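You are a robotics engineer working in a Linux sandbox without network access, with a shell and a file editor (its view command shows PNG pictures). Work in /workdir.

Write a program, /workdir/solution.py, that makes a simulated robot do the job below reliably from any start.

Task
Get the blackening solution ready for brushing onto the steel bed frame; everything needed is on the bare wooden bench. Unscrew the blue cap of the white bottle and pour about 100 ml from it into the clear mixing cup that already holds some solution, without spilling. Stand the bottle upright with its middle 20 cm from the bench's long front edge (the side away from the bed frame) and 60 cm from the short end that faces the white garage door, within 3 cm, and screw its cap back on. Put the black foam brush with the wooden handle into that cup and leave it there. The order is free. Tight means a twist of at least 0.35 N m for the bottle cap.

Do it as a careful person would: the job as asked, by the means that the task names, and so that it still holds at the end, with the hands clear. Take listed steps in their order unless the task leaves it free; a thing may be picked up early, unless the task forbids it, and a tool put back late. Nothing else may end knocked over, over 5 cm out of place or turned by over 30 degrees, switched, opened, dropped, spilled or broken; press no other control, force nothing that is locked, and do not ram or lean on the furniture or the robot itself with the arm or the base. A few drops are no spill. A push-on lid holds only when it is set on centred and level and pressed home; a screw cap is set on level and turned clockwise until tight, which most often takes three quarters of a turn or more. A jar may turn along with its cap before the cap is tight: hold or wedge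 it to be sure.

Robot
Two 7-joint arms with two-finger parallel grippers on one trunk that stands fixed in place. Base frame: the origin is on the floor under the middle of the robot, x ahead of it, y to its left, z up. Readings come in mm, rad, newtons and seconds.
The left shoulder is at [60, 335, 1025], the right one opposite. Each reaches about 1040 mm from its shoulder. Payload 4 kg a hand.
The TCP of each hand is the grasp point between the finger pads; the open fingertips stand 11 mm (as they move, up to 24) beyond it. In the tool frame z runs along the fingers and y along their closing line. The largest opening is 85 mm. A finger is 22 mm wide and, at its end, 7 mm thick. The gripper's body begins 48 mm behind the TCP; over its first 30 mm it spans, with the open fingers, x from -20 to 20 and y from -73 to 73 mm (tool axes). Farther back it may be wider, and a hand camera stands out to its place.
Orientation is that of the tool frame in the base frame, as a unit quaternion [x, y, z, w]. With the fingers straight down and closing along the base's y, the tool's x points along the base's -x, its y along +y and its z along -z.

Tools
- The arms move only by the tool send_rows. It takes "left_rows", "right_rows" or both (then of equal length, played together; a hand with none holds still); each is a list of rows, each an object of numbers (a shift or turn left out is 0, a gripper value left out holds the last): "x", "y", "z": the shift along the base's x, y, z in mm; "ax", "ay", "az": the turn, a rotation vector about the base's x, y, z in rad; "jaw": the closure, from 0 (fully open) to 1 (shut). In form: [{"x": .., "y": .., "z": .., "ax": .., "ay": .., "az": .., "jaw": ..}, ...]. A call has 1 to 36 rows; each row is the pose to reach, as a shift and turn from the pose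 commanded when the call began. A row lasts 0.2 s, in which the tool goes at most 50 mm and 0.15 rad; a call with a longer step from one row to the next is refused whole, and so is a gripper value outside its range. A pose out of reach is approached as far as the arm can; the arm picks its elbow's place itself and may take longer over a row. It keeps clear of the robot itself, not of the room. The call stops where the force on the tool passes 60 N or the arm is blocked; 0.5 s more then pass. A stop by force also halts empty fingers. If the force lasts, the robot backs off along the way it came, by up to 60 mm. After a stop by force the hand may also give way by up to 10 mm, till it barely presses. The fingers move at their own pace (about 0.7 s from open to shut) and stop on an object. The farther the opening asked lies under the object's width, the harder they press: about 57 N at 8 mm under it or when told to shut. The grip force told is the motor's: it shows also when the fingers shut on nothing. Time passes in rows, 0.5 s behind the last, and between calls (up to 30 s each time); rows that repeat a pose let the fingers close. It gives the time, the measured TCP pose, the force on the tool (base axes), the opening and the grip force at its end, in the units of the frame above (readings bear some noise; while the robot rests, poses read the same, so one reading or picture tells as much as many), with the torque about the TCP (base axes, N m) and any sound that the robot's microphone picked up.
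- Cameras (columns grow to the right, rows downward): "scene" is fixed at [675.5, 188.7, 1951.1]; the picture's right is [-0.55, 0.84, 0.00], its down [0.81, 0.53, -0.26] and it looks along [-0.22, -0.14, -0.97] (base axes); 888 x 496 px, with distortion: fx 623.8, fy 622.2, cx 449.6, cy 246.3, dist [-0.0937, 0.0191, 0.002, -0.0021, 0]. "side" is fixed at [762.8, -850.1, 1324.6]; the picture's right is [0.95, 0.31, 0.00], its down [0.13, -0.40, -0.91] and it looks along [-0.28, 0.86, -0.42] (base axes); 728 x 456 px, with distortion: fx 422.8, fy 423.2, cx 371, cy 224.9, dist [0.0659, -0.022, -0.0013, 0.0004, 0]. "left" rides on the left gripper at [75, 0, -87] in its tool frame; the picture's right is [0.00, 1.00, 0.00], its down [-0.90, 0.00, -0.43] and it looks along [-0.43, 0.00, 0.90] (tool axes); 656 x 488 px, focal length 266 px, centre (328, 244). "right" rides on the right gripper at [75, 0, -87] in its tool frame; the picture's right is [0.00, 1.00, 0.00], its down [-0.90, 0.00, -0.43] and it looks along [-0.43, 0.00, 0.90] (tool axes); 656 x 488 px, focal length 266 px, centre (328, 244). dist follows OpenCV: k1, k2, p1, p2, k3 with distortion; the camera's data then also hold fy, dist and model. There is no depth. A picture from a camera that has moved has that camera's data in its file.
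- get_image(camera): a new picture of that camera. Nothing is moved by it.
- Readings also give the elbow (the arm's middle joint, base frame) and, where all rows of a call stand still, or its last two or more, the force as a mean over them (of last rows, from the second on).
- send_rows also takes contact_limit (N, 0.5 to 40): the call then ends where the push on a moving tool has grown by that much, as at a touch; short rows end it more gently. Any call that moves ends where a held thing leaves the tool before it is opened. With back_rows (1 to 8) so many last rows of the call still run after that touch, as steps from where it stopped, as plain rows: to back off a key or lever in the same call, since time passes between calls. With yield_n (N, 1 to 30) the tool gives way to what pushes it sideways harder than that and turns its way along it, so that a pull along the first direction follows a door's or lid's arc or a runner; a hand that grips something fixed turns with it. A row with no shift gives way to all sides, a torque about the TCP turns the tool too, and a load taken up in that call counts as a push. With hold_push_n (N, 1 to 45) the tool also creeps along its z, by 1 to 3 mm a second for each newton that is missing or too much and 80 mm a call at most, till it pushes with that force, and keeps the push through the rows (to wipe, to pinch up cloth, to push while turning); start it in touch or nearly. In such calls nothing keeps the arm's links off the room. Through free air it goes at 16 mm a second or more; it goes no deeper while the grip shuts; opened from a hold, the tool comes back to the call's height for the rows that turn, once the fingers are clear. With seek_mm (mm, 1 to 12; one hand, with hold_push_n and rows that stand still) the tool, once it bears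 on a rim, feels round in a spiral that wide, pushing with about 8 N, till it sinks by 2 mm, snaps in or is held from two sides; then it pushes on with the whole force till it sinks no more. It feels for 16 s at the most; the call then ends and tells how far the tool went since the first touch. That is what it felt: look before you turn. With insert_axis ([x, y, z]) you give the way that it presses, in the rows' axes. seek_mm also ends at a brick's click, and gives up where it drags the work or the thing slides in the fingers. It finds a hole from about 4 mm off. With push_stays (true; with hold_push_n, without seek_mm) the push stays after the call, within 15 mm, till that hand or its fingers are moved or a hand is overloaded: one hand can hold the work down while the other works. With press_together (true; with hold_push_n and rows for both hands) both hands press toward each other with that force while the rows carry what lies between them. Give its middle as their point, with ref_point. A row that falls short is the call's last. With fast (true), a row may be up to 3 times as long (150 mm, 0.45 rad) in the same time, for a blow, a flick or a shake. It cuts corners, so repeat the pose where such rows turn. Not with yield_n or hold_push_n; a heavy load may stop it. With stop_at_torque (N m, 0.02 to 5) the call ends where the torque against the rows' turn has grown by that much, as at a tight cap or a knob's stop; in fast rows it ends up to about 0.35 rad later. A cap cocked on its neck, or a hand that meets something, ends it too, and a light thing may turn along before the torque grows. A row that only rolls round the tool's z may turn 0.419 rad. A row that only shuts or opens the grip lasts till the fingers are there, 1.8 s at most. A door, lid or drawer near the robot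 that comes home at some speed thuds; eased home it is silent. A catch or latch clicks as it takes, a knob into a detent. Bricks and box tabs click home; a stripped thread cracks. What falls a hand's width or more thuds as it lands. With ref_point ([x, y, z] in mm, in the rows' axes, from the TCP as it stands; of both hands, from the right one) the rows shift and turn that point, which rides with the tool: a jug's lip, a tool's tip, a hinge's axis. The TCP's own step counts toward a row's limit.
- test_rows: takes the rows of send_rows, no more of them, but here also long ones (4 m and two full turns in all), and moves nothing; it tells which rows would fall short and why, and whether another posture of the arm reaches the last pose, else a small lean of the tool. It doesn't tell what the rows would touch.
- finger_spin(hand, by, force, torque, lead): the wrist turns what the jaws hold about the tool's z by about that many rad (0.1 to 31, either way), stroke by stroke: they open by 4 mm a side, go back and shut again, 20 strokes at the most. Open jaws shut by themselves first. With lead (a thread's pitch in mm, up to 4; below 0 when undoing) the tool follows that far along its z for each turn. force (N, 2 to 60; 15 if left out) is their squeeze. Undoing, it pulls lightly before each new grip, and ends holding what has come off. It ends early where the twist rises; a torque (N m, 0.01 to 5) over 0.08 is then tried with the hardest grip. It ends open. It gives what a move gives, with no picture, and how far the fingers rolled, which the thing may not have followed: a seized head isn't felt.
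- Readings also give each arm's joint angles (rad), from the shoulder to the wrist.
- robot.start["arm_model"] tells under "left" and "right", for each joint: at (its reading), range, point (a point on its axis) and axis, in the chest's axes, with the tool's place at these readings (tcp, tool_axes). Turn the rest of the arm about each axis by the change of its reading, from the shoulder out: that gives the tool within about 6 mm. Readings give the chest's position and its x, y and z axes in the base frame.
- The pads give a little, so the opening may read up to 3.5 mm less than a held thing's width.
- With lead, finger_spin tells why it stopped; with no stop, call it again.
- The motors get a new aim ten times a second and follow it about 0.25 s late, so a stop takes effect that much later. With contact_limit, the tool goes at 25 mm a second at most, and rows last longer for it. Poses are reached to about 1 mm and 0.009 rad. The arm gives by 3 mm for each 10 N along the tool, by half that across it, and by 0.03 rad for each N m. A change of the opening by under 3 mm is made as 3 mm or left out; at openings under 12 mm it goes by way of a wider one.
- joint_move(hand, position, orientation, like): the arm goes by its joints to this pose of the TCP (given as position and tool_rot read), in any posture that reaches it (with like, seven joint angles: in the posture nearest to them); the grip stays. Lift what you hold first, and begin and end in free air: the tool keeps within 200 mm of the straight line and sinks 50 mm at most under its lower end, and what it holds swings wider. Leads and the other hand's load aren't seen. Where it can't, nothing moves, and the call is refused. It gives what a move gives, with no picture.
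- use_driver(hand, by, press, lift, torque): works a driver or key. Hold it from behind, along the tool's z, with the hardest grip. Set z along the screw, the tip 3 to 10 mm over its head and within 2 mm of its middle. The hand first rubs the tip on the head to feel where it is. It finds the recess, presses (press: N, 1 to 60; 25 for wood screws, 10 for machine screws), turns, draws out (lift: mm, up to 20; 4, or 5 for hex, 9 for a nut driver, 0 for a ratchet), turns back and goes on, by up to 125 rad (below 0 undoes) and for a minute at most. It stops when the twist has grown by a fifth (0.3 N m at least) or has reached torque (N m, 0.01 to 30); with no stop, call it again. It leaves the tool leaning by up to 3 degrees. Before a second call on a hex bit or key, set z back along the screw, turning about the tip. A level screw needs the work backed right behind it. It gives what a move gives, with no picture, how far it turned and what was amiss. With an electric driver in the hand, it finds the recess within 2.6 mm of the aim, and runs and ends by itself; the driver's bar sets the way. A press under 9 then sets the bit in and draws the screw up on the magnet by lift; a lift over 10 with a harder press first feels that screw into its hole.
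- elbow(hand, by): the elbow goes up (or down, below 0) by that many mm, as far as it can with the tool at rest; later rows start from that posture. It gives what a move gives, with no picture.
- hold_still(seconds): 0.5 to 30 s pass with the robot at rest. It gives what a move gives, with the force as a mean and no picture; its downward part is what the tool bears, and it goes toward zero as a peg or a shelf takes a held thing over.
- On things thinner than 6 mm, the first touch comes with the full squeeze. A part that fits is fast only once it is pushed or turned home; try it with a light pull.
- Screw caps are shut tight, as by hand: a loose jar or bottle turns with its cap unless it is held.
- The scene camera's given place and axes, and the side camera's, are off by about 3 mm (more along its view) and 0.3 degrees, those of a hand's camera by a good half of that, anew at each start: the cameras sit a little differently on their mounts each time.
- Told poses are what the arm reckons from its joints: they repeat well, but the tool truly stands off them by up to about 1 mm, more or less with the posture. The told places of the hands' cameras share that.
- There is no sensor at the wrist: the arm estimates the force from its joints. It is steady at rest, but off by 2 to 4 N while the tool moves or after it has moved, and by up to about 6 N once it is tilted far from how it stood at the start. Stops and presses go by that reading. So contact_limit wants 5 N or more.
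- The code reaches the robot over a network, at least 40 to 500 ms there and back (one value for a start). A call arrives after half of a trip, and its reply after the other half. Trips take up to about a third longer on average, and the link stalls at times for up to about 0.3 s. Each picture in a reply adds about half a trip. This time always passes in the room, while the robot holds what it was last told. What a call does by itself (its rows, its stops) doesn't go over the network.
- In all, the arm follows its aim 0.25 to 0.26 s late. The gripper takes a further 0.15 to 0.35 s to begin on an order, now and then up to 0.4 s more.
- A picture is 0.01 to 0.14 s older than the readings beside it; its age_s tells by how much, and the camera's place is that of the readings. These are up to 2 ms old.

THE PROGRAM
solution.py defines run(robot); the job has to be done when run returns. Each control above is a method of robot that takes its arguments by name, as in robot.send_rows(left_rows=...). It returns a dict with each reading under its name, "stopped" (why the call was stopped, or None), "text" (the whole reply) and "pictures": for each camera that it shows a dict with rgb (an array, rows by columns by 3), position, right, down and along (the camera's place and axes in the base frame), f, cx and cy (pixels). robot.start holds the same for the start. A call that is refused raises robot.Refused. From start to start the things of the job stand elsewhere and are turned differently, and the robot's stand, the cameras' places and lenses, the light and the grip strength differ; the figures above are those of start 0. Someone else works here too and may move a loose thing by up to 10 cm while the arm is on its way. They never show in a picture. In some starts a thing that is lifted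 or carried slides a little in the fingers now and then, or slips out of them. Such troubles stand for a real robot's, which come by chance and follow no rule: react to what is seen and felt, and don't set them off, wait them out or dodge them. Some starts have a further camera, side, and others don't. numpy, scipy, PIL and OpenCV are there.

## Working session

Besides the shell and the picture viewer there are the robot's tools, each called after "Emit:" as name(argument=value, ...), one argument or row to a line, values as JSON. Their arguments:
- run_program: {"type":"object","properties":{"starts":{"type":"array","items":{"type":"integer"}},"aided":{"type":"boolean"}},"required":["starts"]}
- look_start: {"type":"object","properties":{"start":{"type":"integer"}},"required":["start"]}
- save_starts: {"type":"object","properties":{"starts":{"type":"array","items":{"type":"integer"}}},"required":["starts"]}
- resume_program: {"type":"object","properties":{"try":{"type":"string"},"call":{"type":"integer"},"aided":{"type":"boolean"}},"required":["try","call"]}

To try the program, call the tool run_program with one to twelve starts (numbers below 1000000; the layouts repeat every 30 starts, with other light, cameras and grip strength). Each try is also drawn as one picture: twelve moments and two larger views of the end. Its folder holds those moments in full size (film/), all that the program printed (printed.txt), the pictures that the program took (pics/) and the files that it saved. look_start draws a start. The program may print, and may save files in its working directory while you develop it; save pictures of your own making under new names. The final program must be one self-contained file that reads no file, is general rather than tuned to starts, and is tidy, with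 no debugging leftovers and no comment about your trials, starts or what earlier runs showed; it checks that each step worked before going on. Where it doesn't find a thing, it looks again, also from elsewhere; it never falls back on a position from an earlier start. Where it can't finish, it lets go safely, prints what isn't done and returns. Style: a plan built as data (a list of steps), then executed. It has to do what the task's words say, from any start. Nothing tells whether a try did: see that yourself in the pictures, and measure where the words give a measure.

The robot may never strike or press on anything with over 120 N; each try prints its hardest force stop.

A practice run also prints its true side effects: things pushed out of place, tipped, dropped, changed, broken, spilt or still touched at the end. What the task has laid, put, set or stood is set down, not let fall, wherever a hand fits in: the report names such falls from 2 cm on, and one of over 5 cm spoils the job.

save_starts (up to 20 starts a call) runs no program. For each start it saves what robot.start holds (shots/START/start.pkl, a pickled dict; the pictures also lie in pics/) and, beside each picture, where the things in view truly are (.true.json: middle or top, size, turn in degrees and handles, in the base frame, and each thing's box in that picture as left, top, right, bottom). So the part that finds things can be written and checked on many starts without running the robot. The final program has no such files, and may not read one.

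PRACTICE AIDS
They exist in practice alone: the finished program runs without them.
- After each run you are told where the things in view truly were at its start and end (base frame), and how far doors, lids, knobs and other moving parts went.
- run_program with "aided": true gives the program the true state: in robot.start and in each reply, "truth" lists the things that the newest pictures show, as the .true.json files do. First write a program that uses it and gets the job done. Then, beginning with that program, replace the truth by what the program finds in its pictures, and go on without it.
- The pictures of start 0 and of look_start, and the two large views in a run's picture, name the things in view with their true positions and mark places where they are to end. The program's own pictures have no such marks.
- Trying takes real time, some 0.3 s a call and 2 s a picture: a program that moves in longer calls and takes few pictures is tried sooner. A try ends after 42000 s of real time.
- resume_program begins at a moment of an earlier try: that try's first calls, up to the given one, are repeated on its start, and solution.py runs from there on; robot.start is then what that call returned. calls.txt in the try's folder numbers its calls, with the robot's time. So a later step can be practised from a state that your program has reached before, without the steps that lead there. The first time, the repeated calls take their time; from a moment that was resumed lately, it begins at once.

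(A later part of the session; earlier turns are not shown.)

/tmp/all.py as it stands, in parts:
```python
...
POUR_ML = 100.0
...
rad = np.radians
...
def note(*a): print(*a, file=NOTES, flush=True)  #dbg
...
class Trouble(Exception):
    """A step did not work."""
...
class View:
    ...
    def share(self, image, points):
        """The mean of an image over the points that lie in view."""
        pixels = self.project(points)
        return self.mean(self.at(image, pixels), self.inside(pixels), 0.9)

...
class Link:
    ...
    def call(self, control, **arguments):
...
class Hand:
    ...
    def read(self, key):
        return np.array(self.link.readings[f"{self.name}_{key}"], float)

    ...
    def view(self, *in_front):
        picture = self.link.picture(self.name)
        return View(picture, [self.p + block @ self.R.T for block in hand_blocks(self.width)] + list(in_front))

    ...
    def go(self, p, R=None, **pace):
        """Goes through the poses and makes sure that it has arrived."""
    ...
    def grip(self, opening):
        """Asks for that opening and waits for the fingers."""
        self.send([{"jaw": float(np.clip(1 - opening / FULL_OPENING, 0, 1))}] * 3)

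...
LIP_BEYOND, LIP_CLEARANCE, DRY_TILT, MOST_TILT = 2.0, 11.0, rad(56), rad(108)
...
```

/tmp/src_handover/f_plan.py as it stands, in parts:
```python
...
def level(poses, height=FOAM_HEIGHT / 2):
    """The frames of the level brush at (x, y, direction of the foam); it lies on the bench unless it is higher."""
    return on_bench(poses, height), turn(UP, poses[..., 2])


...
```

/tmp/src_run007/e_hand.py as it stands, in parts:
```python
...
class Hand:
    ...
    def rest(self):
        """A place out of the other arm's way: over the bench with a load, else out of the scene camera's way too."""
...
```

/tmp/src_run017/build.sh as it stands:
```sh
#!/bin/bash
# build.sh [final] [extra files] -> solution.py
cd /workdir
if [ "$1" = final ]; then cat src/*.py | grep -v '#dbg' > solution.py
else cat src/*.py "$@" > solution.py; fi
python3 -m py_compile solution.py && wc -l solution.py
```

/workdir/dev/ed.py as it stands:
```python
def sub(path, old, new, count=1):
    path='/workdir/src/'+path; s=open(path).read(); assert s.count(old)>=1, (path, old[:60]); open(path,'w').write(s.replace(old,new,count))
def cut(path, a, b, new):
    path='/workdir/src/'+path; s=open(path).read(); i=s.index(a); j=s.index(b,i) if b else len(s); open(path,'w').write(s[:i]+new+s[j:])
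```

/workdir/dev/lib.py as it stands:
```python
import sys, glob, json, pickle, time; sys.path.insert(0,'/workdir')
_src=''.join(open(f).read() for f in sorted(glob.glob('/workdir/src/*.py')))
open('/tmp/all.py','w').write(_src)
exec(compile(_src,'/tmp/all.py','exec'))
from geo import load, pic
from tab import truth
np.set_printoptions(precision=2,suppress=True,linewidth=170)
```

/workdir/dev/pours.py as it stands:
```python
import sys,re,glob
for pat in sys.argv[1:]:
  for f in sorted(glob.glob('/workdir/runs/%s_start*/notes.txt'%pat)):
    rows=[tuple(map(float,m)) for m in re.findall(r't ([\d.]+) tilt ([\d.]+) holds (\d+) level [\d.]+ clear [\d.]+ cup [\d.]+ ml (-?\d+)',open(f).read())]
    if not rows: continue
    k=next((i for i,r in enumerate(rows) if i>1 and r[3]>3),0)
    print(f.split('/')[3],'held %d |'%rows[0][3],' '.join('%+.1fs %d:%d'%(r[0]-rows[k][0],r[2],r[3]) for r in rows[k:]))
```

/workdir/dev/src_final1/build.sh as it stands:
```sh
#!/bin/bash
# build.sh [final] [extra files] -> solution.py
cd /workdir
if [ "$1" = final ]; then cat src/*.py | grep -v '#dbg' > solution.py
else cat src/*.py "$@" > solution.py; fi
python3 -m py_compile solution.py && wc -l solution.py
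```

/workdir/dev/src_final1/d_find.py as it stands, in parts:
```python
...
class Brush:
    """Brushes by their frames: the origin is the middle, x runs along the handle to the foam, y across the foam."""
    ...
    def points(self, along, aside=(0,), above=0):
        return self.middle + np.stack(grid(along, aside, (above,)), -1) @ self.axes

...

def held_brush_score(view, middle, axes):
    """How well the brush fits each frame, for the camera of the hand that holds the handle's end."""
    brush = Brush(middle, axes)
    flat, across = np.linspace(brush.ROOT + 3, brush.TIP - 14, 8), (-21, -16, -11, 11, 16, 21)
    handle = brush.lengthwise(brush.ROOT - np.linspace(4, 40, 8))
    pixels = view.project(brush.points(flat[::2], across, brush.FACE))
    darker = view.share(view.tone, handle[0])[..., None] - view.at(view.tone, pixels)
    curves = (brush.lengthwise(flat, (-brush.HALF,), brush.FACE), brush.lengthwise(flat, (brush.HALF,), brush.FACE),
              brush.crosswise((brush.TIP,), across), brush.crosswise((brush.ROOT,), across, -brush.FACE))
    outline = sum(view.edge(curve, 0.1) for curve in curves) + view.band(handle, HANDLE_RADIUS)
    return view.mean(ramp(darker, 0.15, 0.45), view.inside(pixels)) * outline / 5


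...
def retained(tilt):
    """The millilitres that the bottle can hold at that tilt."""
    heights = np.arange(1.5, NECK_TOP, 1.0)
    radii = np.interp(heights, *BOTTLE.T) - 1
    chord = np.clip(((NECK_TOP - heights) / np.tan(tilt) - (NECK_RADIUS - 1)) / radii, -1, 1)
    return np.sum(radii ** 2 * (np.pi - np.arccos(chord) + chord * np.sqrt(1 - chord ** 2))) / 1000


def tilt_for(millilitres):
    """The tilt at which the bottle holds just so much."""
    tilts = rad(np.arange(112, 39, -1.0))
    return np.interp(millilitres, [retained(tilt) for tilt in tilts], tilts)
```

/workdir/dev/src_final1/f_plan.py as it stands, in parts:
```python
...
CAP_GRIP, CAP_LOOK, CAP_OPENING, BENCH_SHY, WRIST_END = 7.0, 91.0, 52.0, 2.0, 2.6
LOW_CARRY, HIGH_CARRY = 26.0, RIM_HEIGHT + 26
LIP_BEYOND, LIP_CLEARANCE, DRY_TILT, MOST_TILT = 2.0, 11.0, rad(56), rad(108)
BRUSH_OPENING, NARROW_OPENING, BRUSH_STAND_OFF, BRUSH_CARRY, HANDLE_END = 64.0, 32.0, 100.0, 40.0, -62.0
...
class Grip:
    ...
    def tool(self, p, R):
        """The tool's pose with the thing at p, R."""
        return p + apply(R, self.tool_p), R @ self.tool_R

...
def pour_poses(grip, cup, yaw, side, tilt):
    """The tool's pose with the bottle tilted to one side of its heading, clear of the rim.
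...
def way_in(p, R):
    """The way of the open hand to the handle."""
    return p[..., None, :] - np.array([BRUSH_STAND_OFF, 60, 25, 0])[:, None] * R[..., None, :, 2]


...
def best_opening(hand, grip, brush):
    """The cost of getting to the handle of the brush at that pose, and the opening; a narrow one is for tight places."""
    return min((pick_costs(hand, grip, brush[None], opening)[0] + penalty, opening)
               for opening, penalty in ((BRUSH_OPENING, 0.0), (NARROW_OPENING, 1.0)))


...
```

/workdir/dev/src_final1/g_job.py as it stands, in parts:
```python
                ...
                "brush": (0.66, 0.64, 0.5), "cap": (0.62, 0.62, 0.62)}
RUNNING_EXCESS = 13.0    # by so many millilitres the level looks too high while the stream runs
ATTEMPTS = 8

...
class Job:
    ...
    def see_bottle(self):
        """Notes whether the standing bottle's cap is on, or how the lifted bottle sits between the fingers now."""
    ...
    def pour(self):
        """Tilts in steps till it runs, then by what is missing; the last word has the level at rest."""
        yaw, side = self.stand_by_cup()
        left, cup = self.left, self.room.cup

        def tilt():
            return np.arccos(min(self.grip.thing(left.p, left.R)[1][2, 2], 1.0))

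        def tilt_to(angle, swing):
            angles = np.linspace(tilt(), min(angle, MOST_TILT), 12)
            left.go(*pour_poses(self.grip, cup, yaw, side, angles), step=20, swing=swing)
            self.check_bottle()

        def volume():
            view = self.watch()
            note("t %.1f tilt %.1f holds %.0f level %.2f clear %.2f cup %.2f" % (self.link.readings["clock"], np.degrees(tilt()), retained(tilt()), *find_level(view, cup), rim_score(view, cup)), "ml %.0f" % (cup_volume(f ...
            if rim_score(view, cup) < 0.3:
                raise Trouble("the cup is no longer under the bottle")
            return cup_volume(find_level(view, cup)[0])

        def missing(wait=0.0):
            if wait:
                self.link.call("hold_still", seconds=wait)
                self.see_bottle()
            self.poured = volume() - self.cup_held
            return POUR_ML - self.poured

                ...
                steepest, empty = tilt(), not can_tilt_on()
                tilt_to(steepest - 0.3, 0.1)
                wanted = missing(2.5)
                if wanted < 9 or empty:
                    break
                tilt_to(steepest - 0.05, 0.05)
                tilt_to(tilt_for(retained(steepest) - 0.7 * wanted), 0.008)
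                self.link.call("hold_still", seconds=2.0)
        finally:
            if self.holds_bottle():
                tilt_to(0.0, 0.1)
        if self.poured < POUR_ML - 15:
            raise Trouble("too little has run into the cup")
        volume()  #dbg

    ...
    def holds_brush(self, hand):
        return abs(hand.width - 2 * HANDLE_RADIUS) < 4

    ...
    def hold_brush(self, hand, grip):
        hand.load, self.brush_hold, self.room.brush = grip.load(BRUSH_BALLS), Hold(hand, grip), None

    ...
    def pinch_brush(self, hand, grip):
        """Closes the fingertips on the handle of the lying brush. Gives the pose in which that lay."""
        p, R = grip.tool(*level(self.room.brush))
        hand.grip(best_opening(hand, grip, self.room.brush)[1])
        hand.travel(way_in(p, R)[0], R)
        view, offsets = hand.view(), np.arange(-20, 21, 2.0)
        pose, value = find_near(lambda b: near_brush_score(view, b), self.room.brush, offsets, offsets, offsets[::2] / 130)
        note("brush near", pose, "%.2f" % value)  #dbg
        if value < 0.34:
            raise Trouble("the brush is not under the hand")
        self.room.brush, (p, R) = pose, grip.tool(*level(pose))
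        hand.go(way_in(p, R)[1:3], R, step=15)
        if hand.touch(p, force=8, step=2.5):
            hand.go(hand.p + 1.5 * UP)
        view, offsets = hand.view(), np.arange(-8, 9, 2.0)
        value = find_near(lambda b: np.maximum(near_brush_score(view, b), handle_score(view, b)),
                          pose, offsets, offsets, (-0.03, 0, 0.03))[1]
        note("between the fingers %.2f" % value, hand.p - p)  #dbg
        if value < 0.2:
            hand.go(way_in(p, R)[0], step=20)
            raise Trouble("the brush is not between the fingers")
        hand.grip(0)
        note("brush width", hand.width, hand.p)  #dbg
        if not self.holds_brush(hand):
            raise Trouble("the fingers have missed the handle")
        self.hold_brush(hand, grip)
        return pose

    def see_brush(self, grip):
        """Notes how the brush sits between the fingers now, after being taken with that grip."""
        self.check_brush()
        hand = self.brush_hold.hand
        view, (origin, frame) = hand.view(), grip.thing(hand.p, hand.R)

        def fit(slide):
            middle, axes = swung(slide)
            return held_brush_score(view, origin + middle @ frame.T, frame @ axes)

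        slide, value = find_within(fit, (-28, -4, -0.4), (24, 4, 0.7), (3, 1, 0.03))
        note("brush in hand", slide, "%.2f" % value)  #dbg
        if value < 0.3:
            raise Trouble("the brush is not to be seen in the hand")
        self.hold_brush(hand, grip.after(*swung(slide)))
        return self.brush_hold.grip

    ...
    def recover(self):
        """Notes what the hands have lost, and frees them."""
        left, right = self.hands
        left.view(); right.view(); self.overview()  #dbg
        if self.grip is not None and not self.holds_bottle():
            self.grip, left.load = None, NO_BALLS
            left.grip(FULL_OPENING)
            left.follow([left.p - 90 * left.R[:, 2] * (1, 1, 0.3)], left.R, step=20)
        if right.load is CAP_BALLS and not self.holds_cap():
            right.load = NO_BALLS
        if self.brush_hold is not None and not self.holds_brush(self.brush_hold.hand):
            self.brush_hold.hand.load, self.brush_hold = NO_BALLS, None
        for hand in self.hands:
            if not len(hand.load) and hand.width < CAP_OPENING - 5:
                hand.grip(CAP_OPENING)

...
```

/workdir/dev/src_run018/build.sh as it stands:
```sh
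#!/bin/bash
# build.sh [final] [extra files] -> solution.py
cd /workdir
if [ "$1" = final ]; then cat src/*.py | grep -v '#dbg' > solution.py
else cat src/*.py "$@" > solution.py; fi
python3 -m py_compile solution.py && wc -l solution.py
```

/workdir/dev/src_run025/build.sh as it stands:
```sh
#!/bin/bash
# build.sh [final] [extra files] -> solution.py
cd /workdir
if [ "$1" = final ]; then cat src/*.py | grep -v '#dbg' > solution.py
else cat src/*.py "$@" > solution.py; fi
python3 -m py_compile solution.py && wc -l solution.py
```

```bash
cd /workdir && python3 - <<'EOF'
import sys; sys.path.insert(0,'dev')
from ed import *
sub('f_plan.py','LIP_BEYOND, LIP_CLEARANCE, DRY_TILT, MOST_TILT = 2.0,','LIP_BEYOND, LIP_CLEARANCE, DRY_TILT, MOST_TILT = 8.0,')
sub('g_job.py','RUNNING_EXCESS = 13.0    # by so many millilitres the level looks too high while the stream runs\n','')
sub('g_job.py','''        """Tilts in steps till it runs, then by what is missing; the last word has the level at rest."""''',
'''        """Tilts on by a part of what is missing, with no pause, since a thin stream clings to the bottle.

        The last word has the level at rest.
        """''')
sub('g_job.py','angles = np.linspace(tilt(), min(angle, MOST_TILT), 12)\n            left.go(*pour_poses(self.grip, cup, yaw, side, angles), step=20, swing=swing)',
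 'left.go(*pour_poses(self.grip, cup, yaw, side, np.linspace(tilt(), angle, 12)), step=20, swing=swing)')
cut('g_job.py','        def missing(wait=0.0):','        finally:','''        def missing():
            self.poured = volume() - self.cup_held
            return POUR_ML - self.poured

        try:
            tilt_to(DRY_TILT, 0.08)
            self.see_bottle()
            if self.poured < 8:
                self.cup_held = volume()
            wanted, steepest = missing(), DRY_TILT
            for _ in range(4):
                if wanted < 9 or steepest >= MOST_TILT:
                    break
                while wanted > 8 and steepest < MOST_TILT:
                    steepest = min(tilt_for(retained(steepest) - max(0.8 * wanted - 20, 8)), MOST_TILT)
                    tilt_to(steepest, 0.05)
                    wanted = min(wanted, missing())
                tilt_to(steepest - 0.3, 0.1)
                self.link.call("hold_still", seconds=2.5)
                self.see_bottle()
                wanted = missing()
''')
sub('d_find.py','def held_brush_score(','''def belies_brush(view, pose):
    """Whether the picture shows wood where the lying brush's foam should be, or foam where its handle should be."""
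    brush, paleness = Brush(*level(pose)), view.wood - view.dark
    foam = brush.points(np.linspace(brush.ROOT + 12, brush.TIP - 12, 5), (-13, 0, 13), brush.FACE)
    handle = brush.points(np.linspace(5 - brush.TIP, brush.ROOT - 20, 12))
    return view.share(paleness, foam) > 0.1 or view.share(paleness, handle) < -0.1


def held_brush_score(''')
sub('g_job.py','''        p, R = grip.tool(*level(self.room.brush))
        hand.grip(best_opening(hand, grip, self.room.brush)[1])
''','''        (p, R), opening = grip.tool(*level(self.room.brush)), best_opening(hand, grip, self.room.brush)[1]
        hand.grip(opening)
''')
cut('g_job.py','        if value < 0.2:\n            hand.go(way_in','    def see_brush','''        if value > 0.2 and not belies_brush(view, pose):
            hand.grip(0)
            note("brush width", hand.width, hand.p)  #dbg
            if self.holds_brush(hand):
                self.hold_brush(hand, grip)
                return pose
            hand.grip(max(opening, hand.width + 12))
        hand.go(way_in(p, R)[0], step=20)
        raise Trouble("the brush's handle was not between the fingers")

''')
sub('g_job.py','''            if not len(hand.load) and hand.width < CAP_OPENING - 5:
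                hand.grip(CAP_OPENING)''','''            if not len(hand.load) and (hand.width < CAP_OPENING - 5 or hand.read("grasp_force") > 5):
                hand.grip(max(CAP_OPENING, hand.width + 12))''')
EOF
sed -n '/def pour(self)/,/the brush$/p' src/g_job.py; python3 -c "
import sys; sys.path.insert(0,'dev')
from lib import *
for t in (56,60,65,70,75,80,85,90,95,100,108): print(t, round(retained(rad(t))))
"
```

```text
    def pour(self):
        """Tilts on by a part of what is missing, with no pause, since a thin stream clings to the bottle.

        The last word has the level at rest.
        """
        yaw, side = self.stand_by_cup()
        left, cup = self.left, self.room.cup

        def tilt():
            return np.arccos(min(self.grip.thing(left.p, left.R)[1][2, 2], 1.0))

        def tilt_to(angle, swing):
            left.go(*pour_poses(self.grip, cup, yaw, side, np.linspace(tilt(), angle, 12)), step=20, swing=swing)
            self.check_bottle()

        def volume():
            view = self.watch()
            note("t %.1f tilt %.1f holds %.0f level %.2f clear %.2f cup %.2f" % (self.link.readings["clock"], np.degrees(tilt()), retained(tilt()), *find_level(view, cup), rim_score(view, cup)), "ml %.0f" % (cup_volume(find_level(view, cup)[0]) - (self.cup_held or 0)))  #dbg
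            if rim_score(view, cup) < 0.3:
                raise Trouble("the cup is no longer under the bottle")
            return cup_volume(find_level(view, cup)[0])

        def missing():
            self.poured = volume() - self.cup_held
            return POUR_ML - self.poured

        try:
            tilt_to(DRY_TILT, 0.08)
            self.see_bottle()
            if self.poured < 8:
                self.cup_held = volume()
            wanted, steepest = missing(), DRY_TILT
            for _ in range(4):
                if wanted < 9 or steepest >= MOST_TILT:
                    break
                while wanted > 8 and steepest < MOST_TILT:
                    steepest = min(tilt_for(retained(steepest) - max(0.8 * wanted - 20, 8)), MOST_TILT)
                    tilt_to(steepest, 0.05)
                    wanted = min(wanted, missing())
                tilt_to(steepest - 0.3, 0.1)
                self.link.call("hold_still", seconds=2.5)
                self.see_bottle()
                wanted = missing()
        finally:
            if self.holds_bottle():
                tilt_to(0.0, 0.1)
        if self.poured < POUR_ML - 15:
            raise Trouble("too little has run into the cup")
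        volume()  #dbg

    # ------------------------------------------------------------ the brush
56 503
60 491
65 469
70 437
75 383
80 305
85 222
90 142
95 71
100 25
108 3
```

```bash
cd /workdir && src/build.sh
(timeout 570 python3 dev/p1.py $(seq 0 14) > /tmp/p1a.txt 2>&1 &); timeout 570 python3 dev/p1.py $(seq 15 29) > /tmp/p1b.txt 2>&1; sleep 5; cat /tmp/p1a.txt /tmp/p1b.txt | cut -c1-200 | tail -70
```

```text
2275 solution.py
     brush plan 2.47 right along -65 pitch 70 rolled 0 by [ 12.07 660.44   0.  ] to [160. 310.] yaw 72 RELAY open 64 0.2(0,0,0.5) 0.6(110,0,1.3) 
     brush plan 0.37 left along -66 pitch 58 rolled 0 by [  7.97 -13.18   0.35] to [168.   323.17] yaw 92 spin 40 lean 0 open 64 0.4(0,0,2.2) 0.3(110,0,1.0) t13
12 err b3 c4 br1 0.3(0,0,1.2) take -35 0.0 0.5(0,50,2.9) here inf ->630,-192,-35 0.1 lift 26 0.4(0,50,1.9) cap 675,-492 0.5(50,50,0.5) 0.2(0,0,0.8) pour plan cost 0.35 yaw -20 side 1 eye 120 264 0.6(0
      ->630,-192,-20 0.1 0.2(0,0,0.8) 0.9(0,50,5.2) 0.3(0,0,0.8) goal gap 30 yaw -20 lift 26 0.7(110,0,2.9) 
     brush plan 4.02 right along 0 pitch 90 rolled 1 by [32.79 12.31  2.09] to [160. 850.] yaw -62 RELAY open 64 0.4(0,0,2.5) 0.3(0,0,0.8) 
     brush plan 3.10 left along -66 pitch 58 rolled 0 by [-93.53 544.96   2.44] to [ 65.12 305.27] yaw 77 spin 40 lean 0 open 64 0.7(0,110,1.2) 0.3(110,0,1.0) t11
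13 err b4 c4 br5 0.2(0,0,0.9) take -10 0.0 0.7(0,110,2.8) here inf ->598,-149,-5 0.0 lift 26 0.4(0,50,1.8) cap 623,-559 0.6(50,50,0.7) 0.2(0,0,0.7) pour plan cost 0.14 yaw -50 side 1 eye 100 277 0.5(0
      ->598,-119,-50 0.0 0.2(0,0,1.2) 0.9(0,50,5.2) 0.3(0,0,1.0) goal gap 30 yaw -20 lift 26 0.7(180,0,2.9) 
     brush plan 5.21 right along -65 pitch 70 rolled 0 by [-30.75 225.52  -1.75] to [120. 670.] yaw -60 RELAY open 64 0.2(0,0,1.0) 0.5(110,0,1.2) 
     brush plan 3.57 left along -66 pitch 58 rolled 0 by [ -3.17 479.35  -0.7 ] to [116.65 190.65] yaw -100 spin -40 lean 0 open 64 0.5(0,110,1.2) 0.5(110,0,1.6) t12
14 err b7 c9 br5 0.3(0,0,1.1) take -15 0.0 0.6(0,180,2.6) here 0.9 ->602,-148,-20 0.0 lift 26 0.4(0,50,1.8) cap 626,-598 0.6(50,50,0.8) 0.2(0,0,0.7) pour plan cost 0.14 yaw -50 side 1 eye 100 277 0.5(
      ->602,-148,-50 0.0 0.2(0,0,0.8) 0.9(0,50,5.2) 0.3(0,0,0.9) goal gap 57 yaw -50 lift 26 0.9(260,0,2.9) 
     brush plan 3.46 right along -62 pitch 90 rolled 0 by [ 41.17 250.69   0.  ] to [200. 730.] yaw -12 RELAY open 64 0.3(0,0,2.4) 0.4(110,0,0.8) 
     brush plan 2.37 left along -66 pitch 58 rolled 0 by [-123.47  298.05    1.4 ] to [ 75.78 432.26] yaw 67 spin 39 lean 0 open 64 0.6(0,110,1.5) 0.3(110,0,1.0) t11
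15 err b6 c6 br3 0.3(0,0,1.2) take 20 0.0 0.7(0,50,3.1) here inf ->630,-207,10 0.1 lift 26 0.4(0,0,1.8) cap 660,-587 0.6(0,110,0.6) 0.4(110,0,0.8) pour plan cost 0.17 yaw -40 side 1 eye 100 277 0.5(0,
      ->630,-207,-35 0.1 0.4(0,110,0.9) 0.9(110,0,5.2) 0.3(0,0,0.8) goal gap 50 yaw -35 lift 26 0.7(180,0,2.9) 
     brush plan 4.72 right along -56 pitch 130 rolled 0 by [-84.6   27.4    0.35] to [120. 790.] yaw -69 RELAY open 64 0.7(0,0,3.8) 0.4(0,0,1.0) 
     brush plan 2.64 left along -66 pitch 58 rolled 0 by [-30.93 346.97   2.44] to [ 89.43 443.  ] yaw 70 spin 39 lean 0 open 64 0.5(0,110,1.1) 0.3(110,0,1.0) t13
16 err b9 c9 br9 0.3(0,0,1.2) take -20 0.0 0.6(0,110,2.7) here inf ->593,-133,-20 0.0 lift 26 0.4(0,50,1.8) cap 608,-633 0.6(50,50,0.9) 0.2(0,0,0.7) pour plan cost 0.22 yaw -59 side 1 eye 100 277 0.5(
      ->593,-133,-50 0.0 0.2(0,0,0.9) 0.9(0,50,5.2) 0.3(0,0,1.0) goal gap 53 yaw -10 lift 26 0.8(180,0,2.9) 
     brush plan 2.56 right along -62 pitch 90 rolled 0 by [ 19.17 588.3   -0.35] to [160. 430.] yaw 56 RELAY open 64 0.2(0,0,0.7) 0.5(50,0,1.3v) 
     brush plan 0.69 left along -66 pitch 58 rolled 0 by [-23.47  -6.39   0.  ] to [136.53 436.43] yaw 56 spin 39 lean 0 open 64 0.5(0,110,1.9) 0.3(110,0,0.9) t13
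17 err b3 c4 br4 0.3(0,0,1.6) take -35 0.0 0.5(0,110,2.8) here inf ->599,-194,-35 0.0 lift 26 0.4(0,50,1.8) cap 623,-594 0.6(50,50,0.7) 0.2(0,0,0.7) pour plan cost 0.07 yaw -29 side 1 eye 100 277 0.4(
      ->600,-134,-35 0.0 0.2(0,0,0.9) 0.9(0,50,5.2) 0.3(0,0,1.0) goal gap 39 yaw 10 lift 26 0.8(180,0,2.9) 
     brush plan 2.95 right along 0 pitch 90 rolled 0 by [ 46.62 161.91   1.4 ] to [160. 790.] yaw -47 RELAY open 64 0.5(0,0,4.5) 0.3(0,0,0.8) 
     brush plan 1.82 left along -66 pitch 58 rolled 0 by [-51.72 561.61  -0.7 ] to [105.98 228.61] yaw -87 spin -40 lean 0 open 64 0.6(0,110,1.3) 0.5(110,0,1.5) t10
18 err b8 c7 br7 0.2(0,0,0.6) take -95 1.0 1.0(0,110,3.9) here inf ->578,-98,-5 0.1 lift 149 0.4(0,50,1.8) cap 623,-408 0.5(50,50,0.6) 0.2(0,0,0.6) pour plan cost 0.22 yaw -59 side 1 eye 100 277 0.4(0
      ->578,-98,-5 0.1 0.3(0,0,1.1) 0.9(0,50,5.2) 0.3(0,0,1.0) goal gap 30 yaw 29 lift 26 1.0(110,0,3.1) 
     brush plan 1.34 right along -66 pitch 58 rolled 0 by [-29.09  42.37   1.4 ] to [ 94.42 698.02] yaw 109 spin 40 lean 0 open 64 0.3(0,0,1.3) 0.6(110,0,1.9) t11
19 err b6 c5 br8 0.3(0,0,2.6) take -35 0.0 0.6(0,110,2.8) here 1.1 ->612,-244,-35 0.0 lift 26 0.4(0,50,1.9) cap 578,-644 0.6(50,50,0.7) 0.2(0,0,0.7) pour plan cost 0.13 yaw -50 side 1 eye 100 277 0.4(
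      ->552,-184,-50 0.0 0.2(0,0,1.3) 0.9(0,50,5.2) 0.3(0,0,0.9) goal gap 47 yaw 29 lift 26 1.0(110,0,3.2) 
     brush plan 1.70 right along -67 pitch 49 rolled 0 by [ 29.39 365.96   1.05] to [ 98.15 666.86] yaw 105 spin 40 lean 0 open 64 0.2(0,0,0.7) 0.5(50,0,1.7) t9
20 err b2 c4 br2 0.3(0,0,1.3) take 15 0.0 0.8(0,110,3.2) here inf ->597,-79,10 0.1 lift 26 0.4(0,0,1.9) cap 622,-399 0.5(50,50,0.6) 0.2(0,0,0.6) pour plan cost 0.23 yaw -50 side 1 eye 100 277 0.5(0,50
      ->597,-79,-50 0.1 0.2(0,0,0.7) 0.9(0,50,5.2) 0.4(0,0,1.1) goal gap 50 yaw -45 lift 26 0.8(180,0,3.0) 
     brush plan 2.04 left along -66 pitch 58 rolled 0 by [ 26.49 412.68   1.75] to [129.95 395.47] yaw 57 spin 40 lean -14 open 64 0.5(0,50,1.4) 0.2(50,0,0.7) t9
21 err b7 c8 br5 0.3(0,0,1.3) take 15 0.0 0.8(0,110,3.1) here inf ->603,-139,10 0.0 lift 26 0.4(0,0,1.9) cap 628,-479 0.5(50,50,0.6) 0.2(0,0,0.6) pour plan cost 0.17 yaw -40 side 1 eye 100 277 0.5(0,5
      ->603,-139,-50 0.0 0.2(0,0,0.8) 0.9(0,50,5.2) 0.3(0,0,1.0) goal gap 47 yaw -5 lift 26 0.7(180,0,2.9) 
     brush plan 3.14 right along -62 pitch 90 rolled 0 by [ 79.39 186.85  -0.7 ] to [200. 730.] yaw 8 RELAY open 64 0.3(0,0,1.5) 0.3(0,0,0.9) 
     brush plan 2.08 left along -66 pitch 58 rolled 0 by [-122.27  207.      1.05] to [ 77.38 523.21] yaw 68 spin 40 lean 0 open 64 0.6(0,110,1.6) 0.3(110,0,1.0) t15
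22 err b8 c7 br8 0.2(0,0,0.6) take -65 0.0 0.7(0,180,3.1) here inf ->598,-120,-65 0.0 lift 26 0.4(0,50,1.9) cap 622,-480 0.5(50,50,0.6) 0.2(0,0,0.6) pour plan cost 0.08 yaw -29 side 1 eye 100 277 0.5(
      ->598,-150,-35 0.0 0.2(0,0,0.6) 0.9(0,50,5.2) 0.3(0,0,0.9) goal gap 76 yaw -35 lift 26 0.7(180,0,3.0) 
     brush plan 3.04 left along -67 pitch 49 rolled 0 by [ 16.96 652.04   0.35] to [ 54.63 174.12] yaw -88 spin -40 lean 0 open 64 0.8(50,110,1.4) 0.4(50,0,1.2) t10
23 err b1 c0 br1 0.3(0,0,1.1) take -55 0.0 0.8(0,180,3.2) here inf ->631,-220,-50 0.1 lift 149 0.4(0,50,1.8) cap 676,-510 0.5(50,50,0.5) 0.2(0,0,0.8) pour plan cost 0.09 yaw -29 side 1 eye 100 277 0.4
      ->631,-220,-35 0.1 0.2(0,0,0.9) 0.9(0,50,5.2) 0.3(0,0,0.8) goal gap 30 yaw 20 lift 26 0.9(180,0,2.9) 
     brush plan 4.14 left along 3 pitch 110 rolled 1 by [ 79.63 283.77   0.35] to [120. 250.] yaw -83 RELAY open 64 0.6(0,50,2.8) 0.3(0,0,0.9) 
     brush plan 2.00 left along -66 pitch 58 rolled 0 by [-61.85 -42.11  -0.35] to [ 58.13 292.08] yaw -103 spin -40 lean 0 open 64 0.5(0,0,4.0) 0.5(110,0,1.5) t13
24 err b4 c5 br8 0.3(0,0,1.2) take 15 0.0 0.7(0,110,2.9) here inf ->600,-140,10 0.0 lift 26 0.4(0,0,1.9) cap 626,-500 0.6(50,50,0.6) 0.2(0,0,0.6) pour plan cost 0.23 yaw -50 side 1 eye 100 277 0.5(0,5
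      ->600,-140,-50 0.0 0.2(0,0,0.7) 0.9(0,50,5.2) 0.3(0,0,1.0) goal gap 30 yaw -5 lift 26 0.7(180,0,2.9) 
     brush plan 2.82 right along 0 pitch 90 rolled 0 by [ 73.79 116.56   1.4 ] to [160. 850.] yaw -74 RELAY open 64 0.6(0,0,5.0) 0.3(0,0,0.7) 
     brush plan 1.81 left along -66 pitch 58 rolled 0 by [-30.76 430.01   2.44] to [130.5 419.9] yaw 65 spin 39 lean 0 open 64 0.6(0,180,1.1) 0.3(110,0,0.9) t12
25 err b1 c1 br3 0.3(0,0,1.2) take -50 0.0 0.6(0,110,2.8) here inf ->598,-122,-50 0.0 lift 26 0.4(0,50,1.9) cap 621,-482 0.5(50,50,0.6) 0.2(0,0,0.6) pour plan cost 0.10 yaw -40 side 1 eye 100 277 0.5(
      ->598,-122,-50 0.0 0.2(0,0,0.7) 0.9(0,50,5.2) 0.3(0,0,1.0) goal gap 27 yaw -50 lift 26 0.8(180,0,2.9) 
     brush plan 2.37 right along -62 pitch 90 rolled 0 by [-46.31 359.64  -0.35] to [120. 430.] yaw 62 RELAY open 64 0.3(0,0,0.9) 0.5(110,0,1.2) 
     brush plan 0.68 left along -66 pitch 58 rolled 0 by [ 4.73 55.99  0.  ] to [124.49 373.99] yaw 62 spin 39 lean 0 open 64 0.5(0,50,1.9) 0.3(110,0,0.9) t11
26 err b5 c5 br7 0.2(0,0,1.2) take 5 0.0 0.7(0,110,3.1) here 0.9 ->601,-103,10 0.1 lift 26 0.4(0,0,1.8) cap 626,-433 0.5(50,50,0.6) 0.2(0,0,0.6) pour plan cost 0.07 yaw -29 side 1 eye 100 277 0.5(0,50
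      ->601,-103,-35 0.1 0.2(0,0,0.9) 0.9(0,50,5.2) 0.3(0,0,1.0) goal gap 35 yaw -14 lift 26 0.8(260,0,2.9) 
     brush plan 4.50 right along 0 pitch 90 rolled 0 by [53.97 15.71 -3.49] to [160. 790.] yaw -55 RELAY open 64 0.2(0,0,0.7) 0.3(0,0,0.8) 
     brush plan 3.34 left along -66 pitch 58 rolled 0 by [-120.11  364.64    2.44] to [ 39.36 425.53] yaw 84 spin 0 lean -14 open 64 0.7(0,180,1.3) 0.3(50,0,0.8) t13
27 err b6 c6 br5 0.3(0,0,1.2) take 5 0.0 0.6(0,110,2.8) here inf ->627,-194,10 0.1 lift 26 0.4(0,0,1.9) cap 672,-574 0.6(50,50,0.6) 0.2(0,0,0.8) pour plan cost 0.21 yaw -50 side 1 eye 100 277 0.6(0,50
      ->627,-194,-50 0.1 0.2(0,0,0.8) 0.9(0,50,5.2) 0.3(0,0,0.8) goal gap 43 yaw -45 lift 26 0.7(110,0,2.8) 
     brush plan 3.66 right along 0 pitch 90 rolled 0 by [ 26.36 172.33   1.75] to [160. 790.] yaw -54 RELAY open 64 0.6(0,0,5.0) 0.3(0,0,0.8) 
     brush plan 2.51 left along -66 pitch 58 rolled 0 by [-35.8  454.01   2.09] to [123.87 336.01] yaw 65 spin 39 lean 0 open 64 0.6(0,110,1.2) 0.3(110,0,0.9) t12
28 err b6 c7 br5 0.2(0,0,0.7) take 0 0.0 0.6(0,110,2.8) here inf ->632,-203,-5 0.1 lift 26 0.4(0,0,1.8) cap 676,-503 0.5(50,50,0.5) 0.2(0,0,0.8) pour plan cost 0.09 yaw -29 side 1 eye 100 277 0.5(0,50
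      ->632,-203,-35 0.1 0.2(0,0,0.8) 0.9(0,50,5.2) 0.3(0,0,0.8) goal gap 43 yaw 10 lift 26 0.8(180,0,2.8) 
     brush plan 3.59 right along 3 pitch 110 rolled 0 by [-83.84  63.78   0.7 ] to [120. 790.] yaw -76 RELAY open 64 0.6(0,0,4.2) 0.3(0,0,0.8) 
     brush plan 2.50 left along -66 pitch 58 rolled 0 by [-38.53 504.98  -0.35] to [ 80.36 285.11] yaw -96 spin -40 lean 0 open 64 0.5(0,110,1.0) 0.5(110,0,1.4) t12
29 err b8 c10 br6 0.2(0,0,0.6) take -55 0.0 0.7(0,180,3.2) here inf ->627,-164,-50 0.1 lift 26 0.4(0,50,1.8) cap 671,-494 0.5(50,50,0.5) 0.2(0,0,0.8) pour plan cost 0.21 yaw -59 side 1 eye 100 277 0.5
      ->627,-164,-65 0.1 0.2(0,0,0.7) 0.9(0,50,5.2) 0.3(0,0,0.9) goal gap 79 yaw -59 lift 26 0.9(180,0,2.8) 
     brush plan 4.25 right along 0 pitch 90 rolled 0 by [127.45  37.75   0.7 ] to [160. 850.] yaw -62 RELAY open 64 0.5(0,0,4.2) 0.3(0,0,0.8) 
     brush plan 3.09 left along -66 pitch 58 rolled 0 by [-97.61 475.06   2.44] to [ 61.19 375.19] yaw 77 spin 39 lean 0 open 64 0.7(50,110,1.2) 0.4(110,0,1.0) t13
```

```bash
cat /tmp/p1a.txt /tmp/p1b.txt | grep -ci "no way\|Traceback\|FAIL"; cat /tmp/p1a.txt /tmp/p1b.txt | grep -c "^[0-9]* err"
```

```text
0
20
```

Emit:
run_program(
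  starts=[222,229,227,224,231,63,64,234,235,236,237,238],
)

```text
start 222: the program ran to its end; ended at 501 s after 199 calls; force stops 0; side effects: none; picture: runs/029_start222/film.png
truly, at the start (base frame, mm): blackener bottle middle [757.0, 12.0, 884.0], turned 86.0 degrees; mixing cup middle [695.0, 415.0, 862.0], turned -42.0 degrees; bare bench top top [955.0, -115.0, 800.0], turned -90.0 degrees; foam brush middle [683.0, -314.0, 808.0], turned 177.0 degrees; bottle cap middle [757.0, 12.0, 963.0], turned 86.0 degrees
truly, at the end (base frame, mm): blackener bottle middle [758.0, -51.0, 884.0], turned 85.0 degrees; mixing cup middle [695.0, 415.0, 862.0], turned -42.0 degrees; bare bench top top [955.0, -115.0, 800.0], turned -90.0 degrees; foam brush middle [680.0, 435.0, 903.0], turned -54.0 degrees
truly, parts that move: degreaser spray trigger turns from 0 (shut) to 20 (open) degrees: -0 at the start, -0 to -0 on the way, -0 at the end
Poured about 107 ml.

start 229: the program ran to its end; ended at 407 s after 169 calls; force stops 0; side effects: none; picture: runs/029_start229/film.png
truly, at the start (base frame, mm): blackener bottle middle [680.0, -247.0, 884.0], turned -14.0 degrees; mixing cup middle [600.0, 38.0, 862.0], turned 152.0 degrees; bare bench top top [855.0, -165.0, 800.0], turned -90.0 degrees; foam brush middle [521.0, -532.0, 808.0], turned 45.0 degrees; bottle cap middle [680.0, -247.0, 963.0], turned -14.0 degrees
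truly, at the end (base frame, mm): blackener bottle middle [663.0, -95.0, 884.0], turned 55.0 degrees; mixing cup middle [600.0, 38.0, 862.0], turned 152.0 degrees; bare bench top top [855.0, -165.0, 800.0], turned -90.0 degrees; foam brush middle [576.0, 46.0, 903.0], turned -9.0 degrees
truly, parts that move: degreaser spray trigger turns from 0 (shut) to 20 (open) degrees: -0 at the start, -0 to -0 on the way, -0 at the end
Poured about 96 ml.

start 227: the program ran to its end; ended at 441 s after 196 calls; force stops 0; side effects: none; picture: runs/029_start227/film.png
truly, at the start (base frame, mm): blackener bottle middle [699.0, -185.0, 884.0], turned -26.0 degrees; mixing cup middle [684.0, 109.0, 862.0], turned 158.0 degrees; bare bench top top [905.0, -115.0, 800.0], turned -90.0 degrees; foam brush middle [615.0, -409.0, 808.0], turned -126.0 degrees; bottle cap middle [699.0, -185.0, 963.0], turned -26.0 degrees
truly, at the end (base frame, mm): blackener bottle middle [705.0, -48.0, 884.0], turned 19.0 degrees; mixing cup middle [684.0, 109.0, 862.0], turned 158.0 degrees; bare bench top top [905.0, -115.0, 800.0], turned -90.0 degrees; foam brush middle [706.0, 122.0, 906.0], turned -148.0 degrees
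Poured about 117 ml.

start 224: the program ran to its end; ended at 471 s after 184 calls; force stops 0; side effects: none; picture: runs/029_start224/film.png
truly, at the start (base frame, mm): blackener bottle middle [641.0, -106.0, 884.0], turned 71.0 degrees; mixing cup middle [609.0, 251.0, 862.0], turned -106.0 degrees; bare bench top top [905.0, -165.0, 800.0], turned -90.0 degrees; foam brush middle [661.0, -479.0, 808.0], turned -12.0 degrees; bottle cap middle [641.0, -106.0, 963.0], turned 71.0 degrees
truly, at the end (base frame, mm): blackener bottle middle [707.0, -102.0, 884.0], turned 33.0 degrees; mixing cup middle [609.0, 251.0, 862.0], turned -106.0 degrees; bare bench top top [905.0, -165.0, 800.0], turned -90.0 degrees; foam brush middle [596.0, 273.0, 902.0], turned -61.0 degrees
truly, parts that move: degreaser spray trigger turns from 0 (shut) to 20 (open) degrees: -0 at the start, -0 to -0 on the way, -0 at the end
Poured about 96 ml.

start 231: the program ran to its end; ended at 441 s after 199 calls; force stops 0; side effects: none; picture: runs/029_start231/film.png
truly, at the start (base frame, mm): blackener bottle middle [551.0, 78.0, 884.0], turned -56.0 degrees; mixing cup middle [611.0, 259.0, 862.0], turned -104.0 degrees; bare bench top top [905.0, -65.0, 800.0], turned -90.0 degrees; foam brush middle [625.0, -318.0, 808.0], turned 48.0 degrees; bottle cap middle [551.0, 78.0, 963.0], turned -56.0 degrees
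truly, at the end (base frame, mm): blackener bottle middle [704.0, -4.0, 884.0], turned -81.0 degrees; mixing cup middle [611.0, 259.0, 862.0], turned -104.0 degrees; bare bench top top [905.0, -65.0, 800.0], turned -90.0 degrees; foam brush middle [597.0, 280.0, 903.0], turned -59.0 degrees
Poured about 101 ml.

start 63: the program ran to its end; ended at 559 s after 252 calls; force stops 0; side effects: none; picture: runs/029_start63/film.png
truly, at the start (base frame, mm): blackener bottle middle [677.0, -25.0, 884.0], turned -90.0 degrees; mixing cup middle [682.0, 354.0, 862.0], turned 3.0 degrees; bare bench top top [955.0, -165.0, 800.0], turned -90.0 degrees; foam brush middle [716.0, -264.0, 808.0], turned -112.0 degrees; bottle cap middle [677.0, -25.0, 963.0], turned -90.0 degrees
truly, at the end (base frame, mm): blackener bottle middle [755.0, -101.0, 884.0], turned -53.0 degrees; mixing cup middle [682.0, 354.0, 862.0], turned 3.0 degrees; bare bench top top [955.0, -165.0, 800.0], turned -90.0 degrees; foam brush middle [678.0, 330.0, 904.0], turned 82.0 degrees
truly, parts that move: degreaser spray trigger turns from 0 (shut) to 20 (open) degrees: -0 at the start, -0 to -0 on the way, -0 at the end
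Trying to put the brush into the cup: the brush's handle was not between the fingers.
Poured about 97 ml.

start 64: the program ran to its end; ended at 444 s after 197 calls; force stops 0; side effects: none; picture: runs/029_start64/film.png
truly, at the start (base frame, mm): blackener bottle middle [691.0, 119.0, 884.0], turned 88.0 degrees; mixing cup middle [696.0, 340.0, 862.0], turned -150.0 degrees; bare bench top top [955.0, -115.0, 800.0], turned -90.0 degrees; foam brush middle [727.0, -449.0, 808.0], turned -133.0 degrees; bottle cap middle [691.0, 119.0, 963.0], turned 88.0 degrees
truly, at the end (base frame, mm): blackener bottle middle [759.0, -46.0, 884.0], turned 42.0 degrees; mixing cup middle [696.0, 340.0, 862.0], turned -150.0 degrees; bare bench top top [955.0, -115.0, 800.0], turned -90.0 degrees; foam brush middle [685.0, 363.0, 904.0], turned -51.0 degrees
truly, parts that move: degreaser spray trigger turns from 0 (shut) to 20 (open) degrees: -0 at the start, -0 to -0 on the way, -0 at the end
Poured about 104 ml.

start 234: the program ran to its end; ended at 474 s after 210 calls; force stops 0; side effects: none; picture: runs/029_start234/film.png
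truly, at the start (base frame, mm): blackener bottle middle [678.0, 120.0, 884.0], turned -6.0 degrees; mixing cup middle [552.0, 334.0, 862.0], turned -110.0 degrees; bare bench top top [905.0, -65.0, 800.0], turned -90.0 degrees; foam brush middle [588.0, -360.0, 808.0], turned -155.0 degrees; bottle cap middle [678.0, 120.0, 963.0], turned -6.0 degrees; levelling foot middle [855.0, -70.0, 1017.0], turned -90.0 degrees; hammer-in insert middle [855.0, -70.0, 991.0], turned -90.0 degrees
truly, at the end (base frame, mm): blackener bottle middle [708.0, 6.0, 884.0], turned -31.0 degrees; mixing cup middle [552.0, 334.0, 862.0], turned -110.0 degrees; bare bench top top [905.0, -65.0, 800.0], turned -90.0 degrees; foam brush middle [554.0, 310.0, 904.0], turned 89.0 degrees
Trying to put the brush into the cup: the brush is not in the hand.
Poured about 99 ml.

start 235: the program ran to its end; ended at 451 s after 214 calls; force stops 0; side effects: none; picture: runs/029_start235/film.png
truly, at the start (base frame, mm): blackener bottle middle [688.0, -25.0, 884.0], turned 178.0 degrees; mixing cup middle [600.0, 321.0, 862.0], turned -172.0 degrees; bare bench top top [905.0, -165.0, 800.0], turned -90.0 degrees; foam brush middle [672.0, -290.0, 808.0], turned 82.0 degrees; bottle cap middle [688.0, -25.0, 963.0], turned 178.0 degrees
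truly, at the end (base frame, mm): blackener bottle middle [705.0, -111.0, 884.0], turned -180.0 degrees; mixing cup middle [600.0, 321.0, 862.0], turned -172.0 degrees; bare bench top top [905.0, -165.0, 800.0], turned -90.0 degrees; foam brush middle [589.0, 300.0, 904.0], turned 62.0 degrees
truly, parts that move: degreaser spray trigger turns from 0 (shut) to 20 (open) degrees: -0 at the start, -0 to -0 on the way, -0 at the end
Trying to put the brush into the cup: the brush's handle was not between the fingers.
Poured about 102 ml.

start 236: the program ran to its end; ended at 454 s after 194 calls; force stops 0; side effects: none; picture: runs/029_start236/film.png
truly, at the start (base frame, mm): blackener bottle middle [583.0, 13.0, 884.0], turned 173.0 degrees; mixing cup middle [671.0, 136.0, 862.0], turned 104.0 degrees; bare bench top top [905.0, -115.0, 800.0], turned -90.0 degrees; foam brush middle [607.0, -263.0, 808.0], turned 145.0 degrees; bottle cap middle [583.0, 13.0, 963.0], turned 173.0 degrees
truly, at the end (base frame, mm): blackener bottle middle [703.0, -58.0, 884.0], turned 163.0 degrees; mixing cup middle [671.0, 136.0, 862.0], turned 104.0 degrees; bare bench top top [905.0, -115.0, 800.0], turned -90.0 degrees; foam brush middle [693.0, 147.0, 905.0], turned -149.0 degrees
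Poured about 108 ml.

start 237: the program ran to its end; ended at 479 s after 204 calls; force stops 0; side effects: none; picture: runs/029_start237/film.png
truly, at the start (base frame, mm): blackener bottle middle [744.0, 98.0, 884.0], turned 93.0 degrees; mixing cup middle [597.0, 362.0, 862.0], turned 3.0 degrees; bare bench top top [955.0, -115.0, 800.0], turned -90.0 degrees; foam brush middle [690.0, -414.0, 808.0], turned -154.0 degrees; bottle cap middle [744.0, 98.0, 963.0], turned 93.0 degrees
truly, at the end (base frame, mm): blackener bottle middle [756.0, -55.0, 884.0], turned 34.0 degrees; mixing cup middle [597.0, 362.0, 862.0], turned 3.0 degrees; bare bench top top [955.0, -115.0, 800.0], turned -90.0 degrees; foam brush middle [594.0, 387.0, 904.0], turned -80.0 degrees
Poured about 105 ml.

start 238: the program ran to its end; ended at 450 s after 199 calls; force stops 0; side effects: none; picture: runs/029_start238/film.png
truly, at the start (base frame, mm): blackener bottle middle [683.0, 19.0, 884.0], turned 22.0 degrees; mixing cup middle [747.0, 160.0, 862.0], turned 93.0 degrees; bare bench top top [955.0, -65.0, 800.0], turned -90.0 degrees; foam brush middle [757.0, -254.0, 808.0], turned -115.0 degrees; bottle cap middle [683.0, 19.0, 963.0], turned 22.0 degrees
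truly, at the end (base frame, mm): blackener bottle middle [755.0, -5.0, 884.0], turned 28.0 degrees; mixing cup middle [747.0, 160.0, 862.0], turned 93.0 degrees; bare bench top top [955.0, -65.0, 800.0], turned -90.0 degrees; foam brush middle [769.0, 168.0, 905.0], turned -155.0 degrees
Poured about 104 ml.
```

```bash
cd /workdir && python3 dev/pours.py 029 && python3 dev/wet.py 029 && cp pics/z.png pics/wet029.png && python3 dev/ends.py 029; cat /tmp/p1a.txt /tmp/p1b.txt | grep -c "^ *[0-9]* err"
```

```text
029_start222 held 129 | +0.0s 265:6 +2.0s 206:18 +4.1s 165:51 +5.8s 139:82 +7.6s 134:105 +13.4s 405:107 +19.1s 531:109
029_start224 held 113 | +0.0s 266:19 +2.0s 216:20 +3.9s 178:58 +5.8s 161:85 +7.7s 153:105 +13.6s 416:96 +19.5s 531:95
029_start227 held 108 | +0.0s 146:4 +1.4s 86:27 +2.8s 50:78 +4.1s 38:107 +9.0s 294:117 +14.3s 531:117
029_start229 held 109 | +0.0s 202:14 +1.6s 154:35 +3.0s 123:103 +8.3s 389:96 +13.6s 531:96
029_start231 held 110 | +0.0s 205:7 +1.4s 154:24 +2.8s 108:70 +4.0s 101:104 +8.9s 375:101 +13.9s 531:101
029_start234 held 116 | +0.0s 256:21 +1.4s 227:23 +2.9s 171:43 +4.2s 153:67 +5.5s 141:89 +6.8s 133:104 +11.8s 407:88 +15.5s 128:119 +20.5s 395:99 +25.6s 531:100
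029_start235 held 126 | +0.0s 200:10 +1.3s 150:30 +2.5s 114:75 +3.6s 106:99 +8.4s 379:102 +13.2s 531:102
029_start236 held 116 | +0.0s 261:6 +1.7s 209:16 +3.4s 157:76 +4.9s 149:89 +6.4s 149:112 +11.5s 405:108 +16.8s 531:108
029_start237 held 119 | +0.0s 204:10 +1.6s 155:25 +3.2s 112:61 +4.6s 106:94 +9.8s 369:90 +13.7s 99:112 +18.9s 362:105 +24.1s 531:105
029_start238 held 112 | +0.0s 142:23 +1.4s 107:57 +2.6s 82:92 +7.5s 361:104 +12.5s 531:105
029_start63 held 117 | +0.0s 258:7 +1.6s 214:25 +3.5s 169:48 +4.9s 147:74 +6.4s 141:105 +11.7s 406:97 +16.9s 531:96
029_start64 held 117 | +0.0s 267:6 +1.4s 207:14 +2.8s 156:46 +4.0s 140:71 +5.2s 123:88 +6.4s 124:104 +11.2s 387:104 +16.2s 531:104
222 2 spins 034_left.png 152_left.png 220_left.png
224 2 spins 021_left.png 136_left.png 206_left.png
227 2 spins 032_left.png 150_left.png 219_left.png
229 2 spins 021_left.png 134_left.png 187_left.png
231 2 spins 038_left.png 152_left.png 222_left.png
234 2 spins 033_left.png 159_left.png 234_left.png
235 2 spins 033_left.png 149_left.png 235_left.png
236 2 spins 021_left.png 145_left.png 216_left.png
237 2 spins 033_left.png 157_left.png 227_left.png
238 2 spins 033_left.png 149_left.png 219_left.png
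63 2 spins 034_left.png 150_left.png 273_left.png
64 2 spins 033_left.png 150_left.png 219_left.png
30
```

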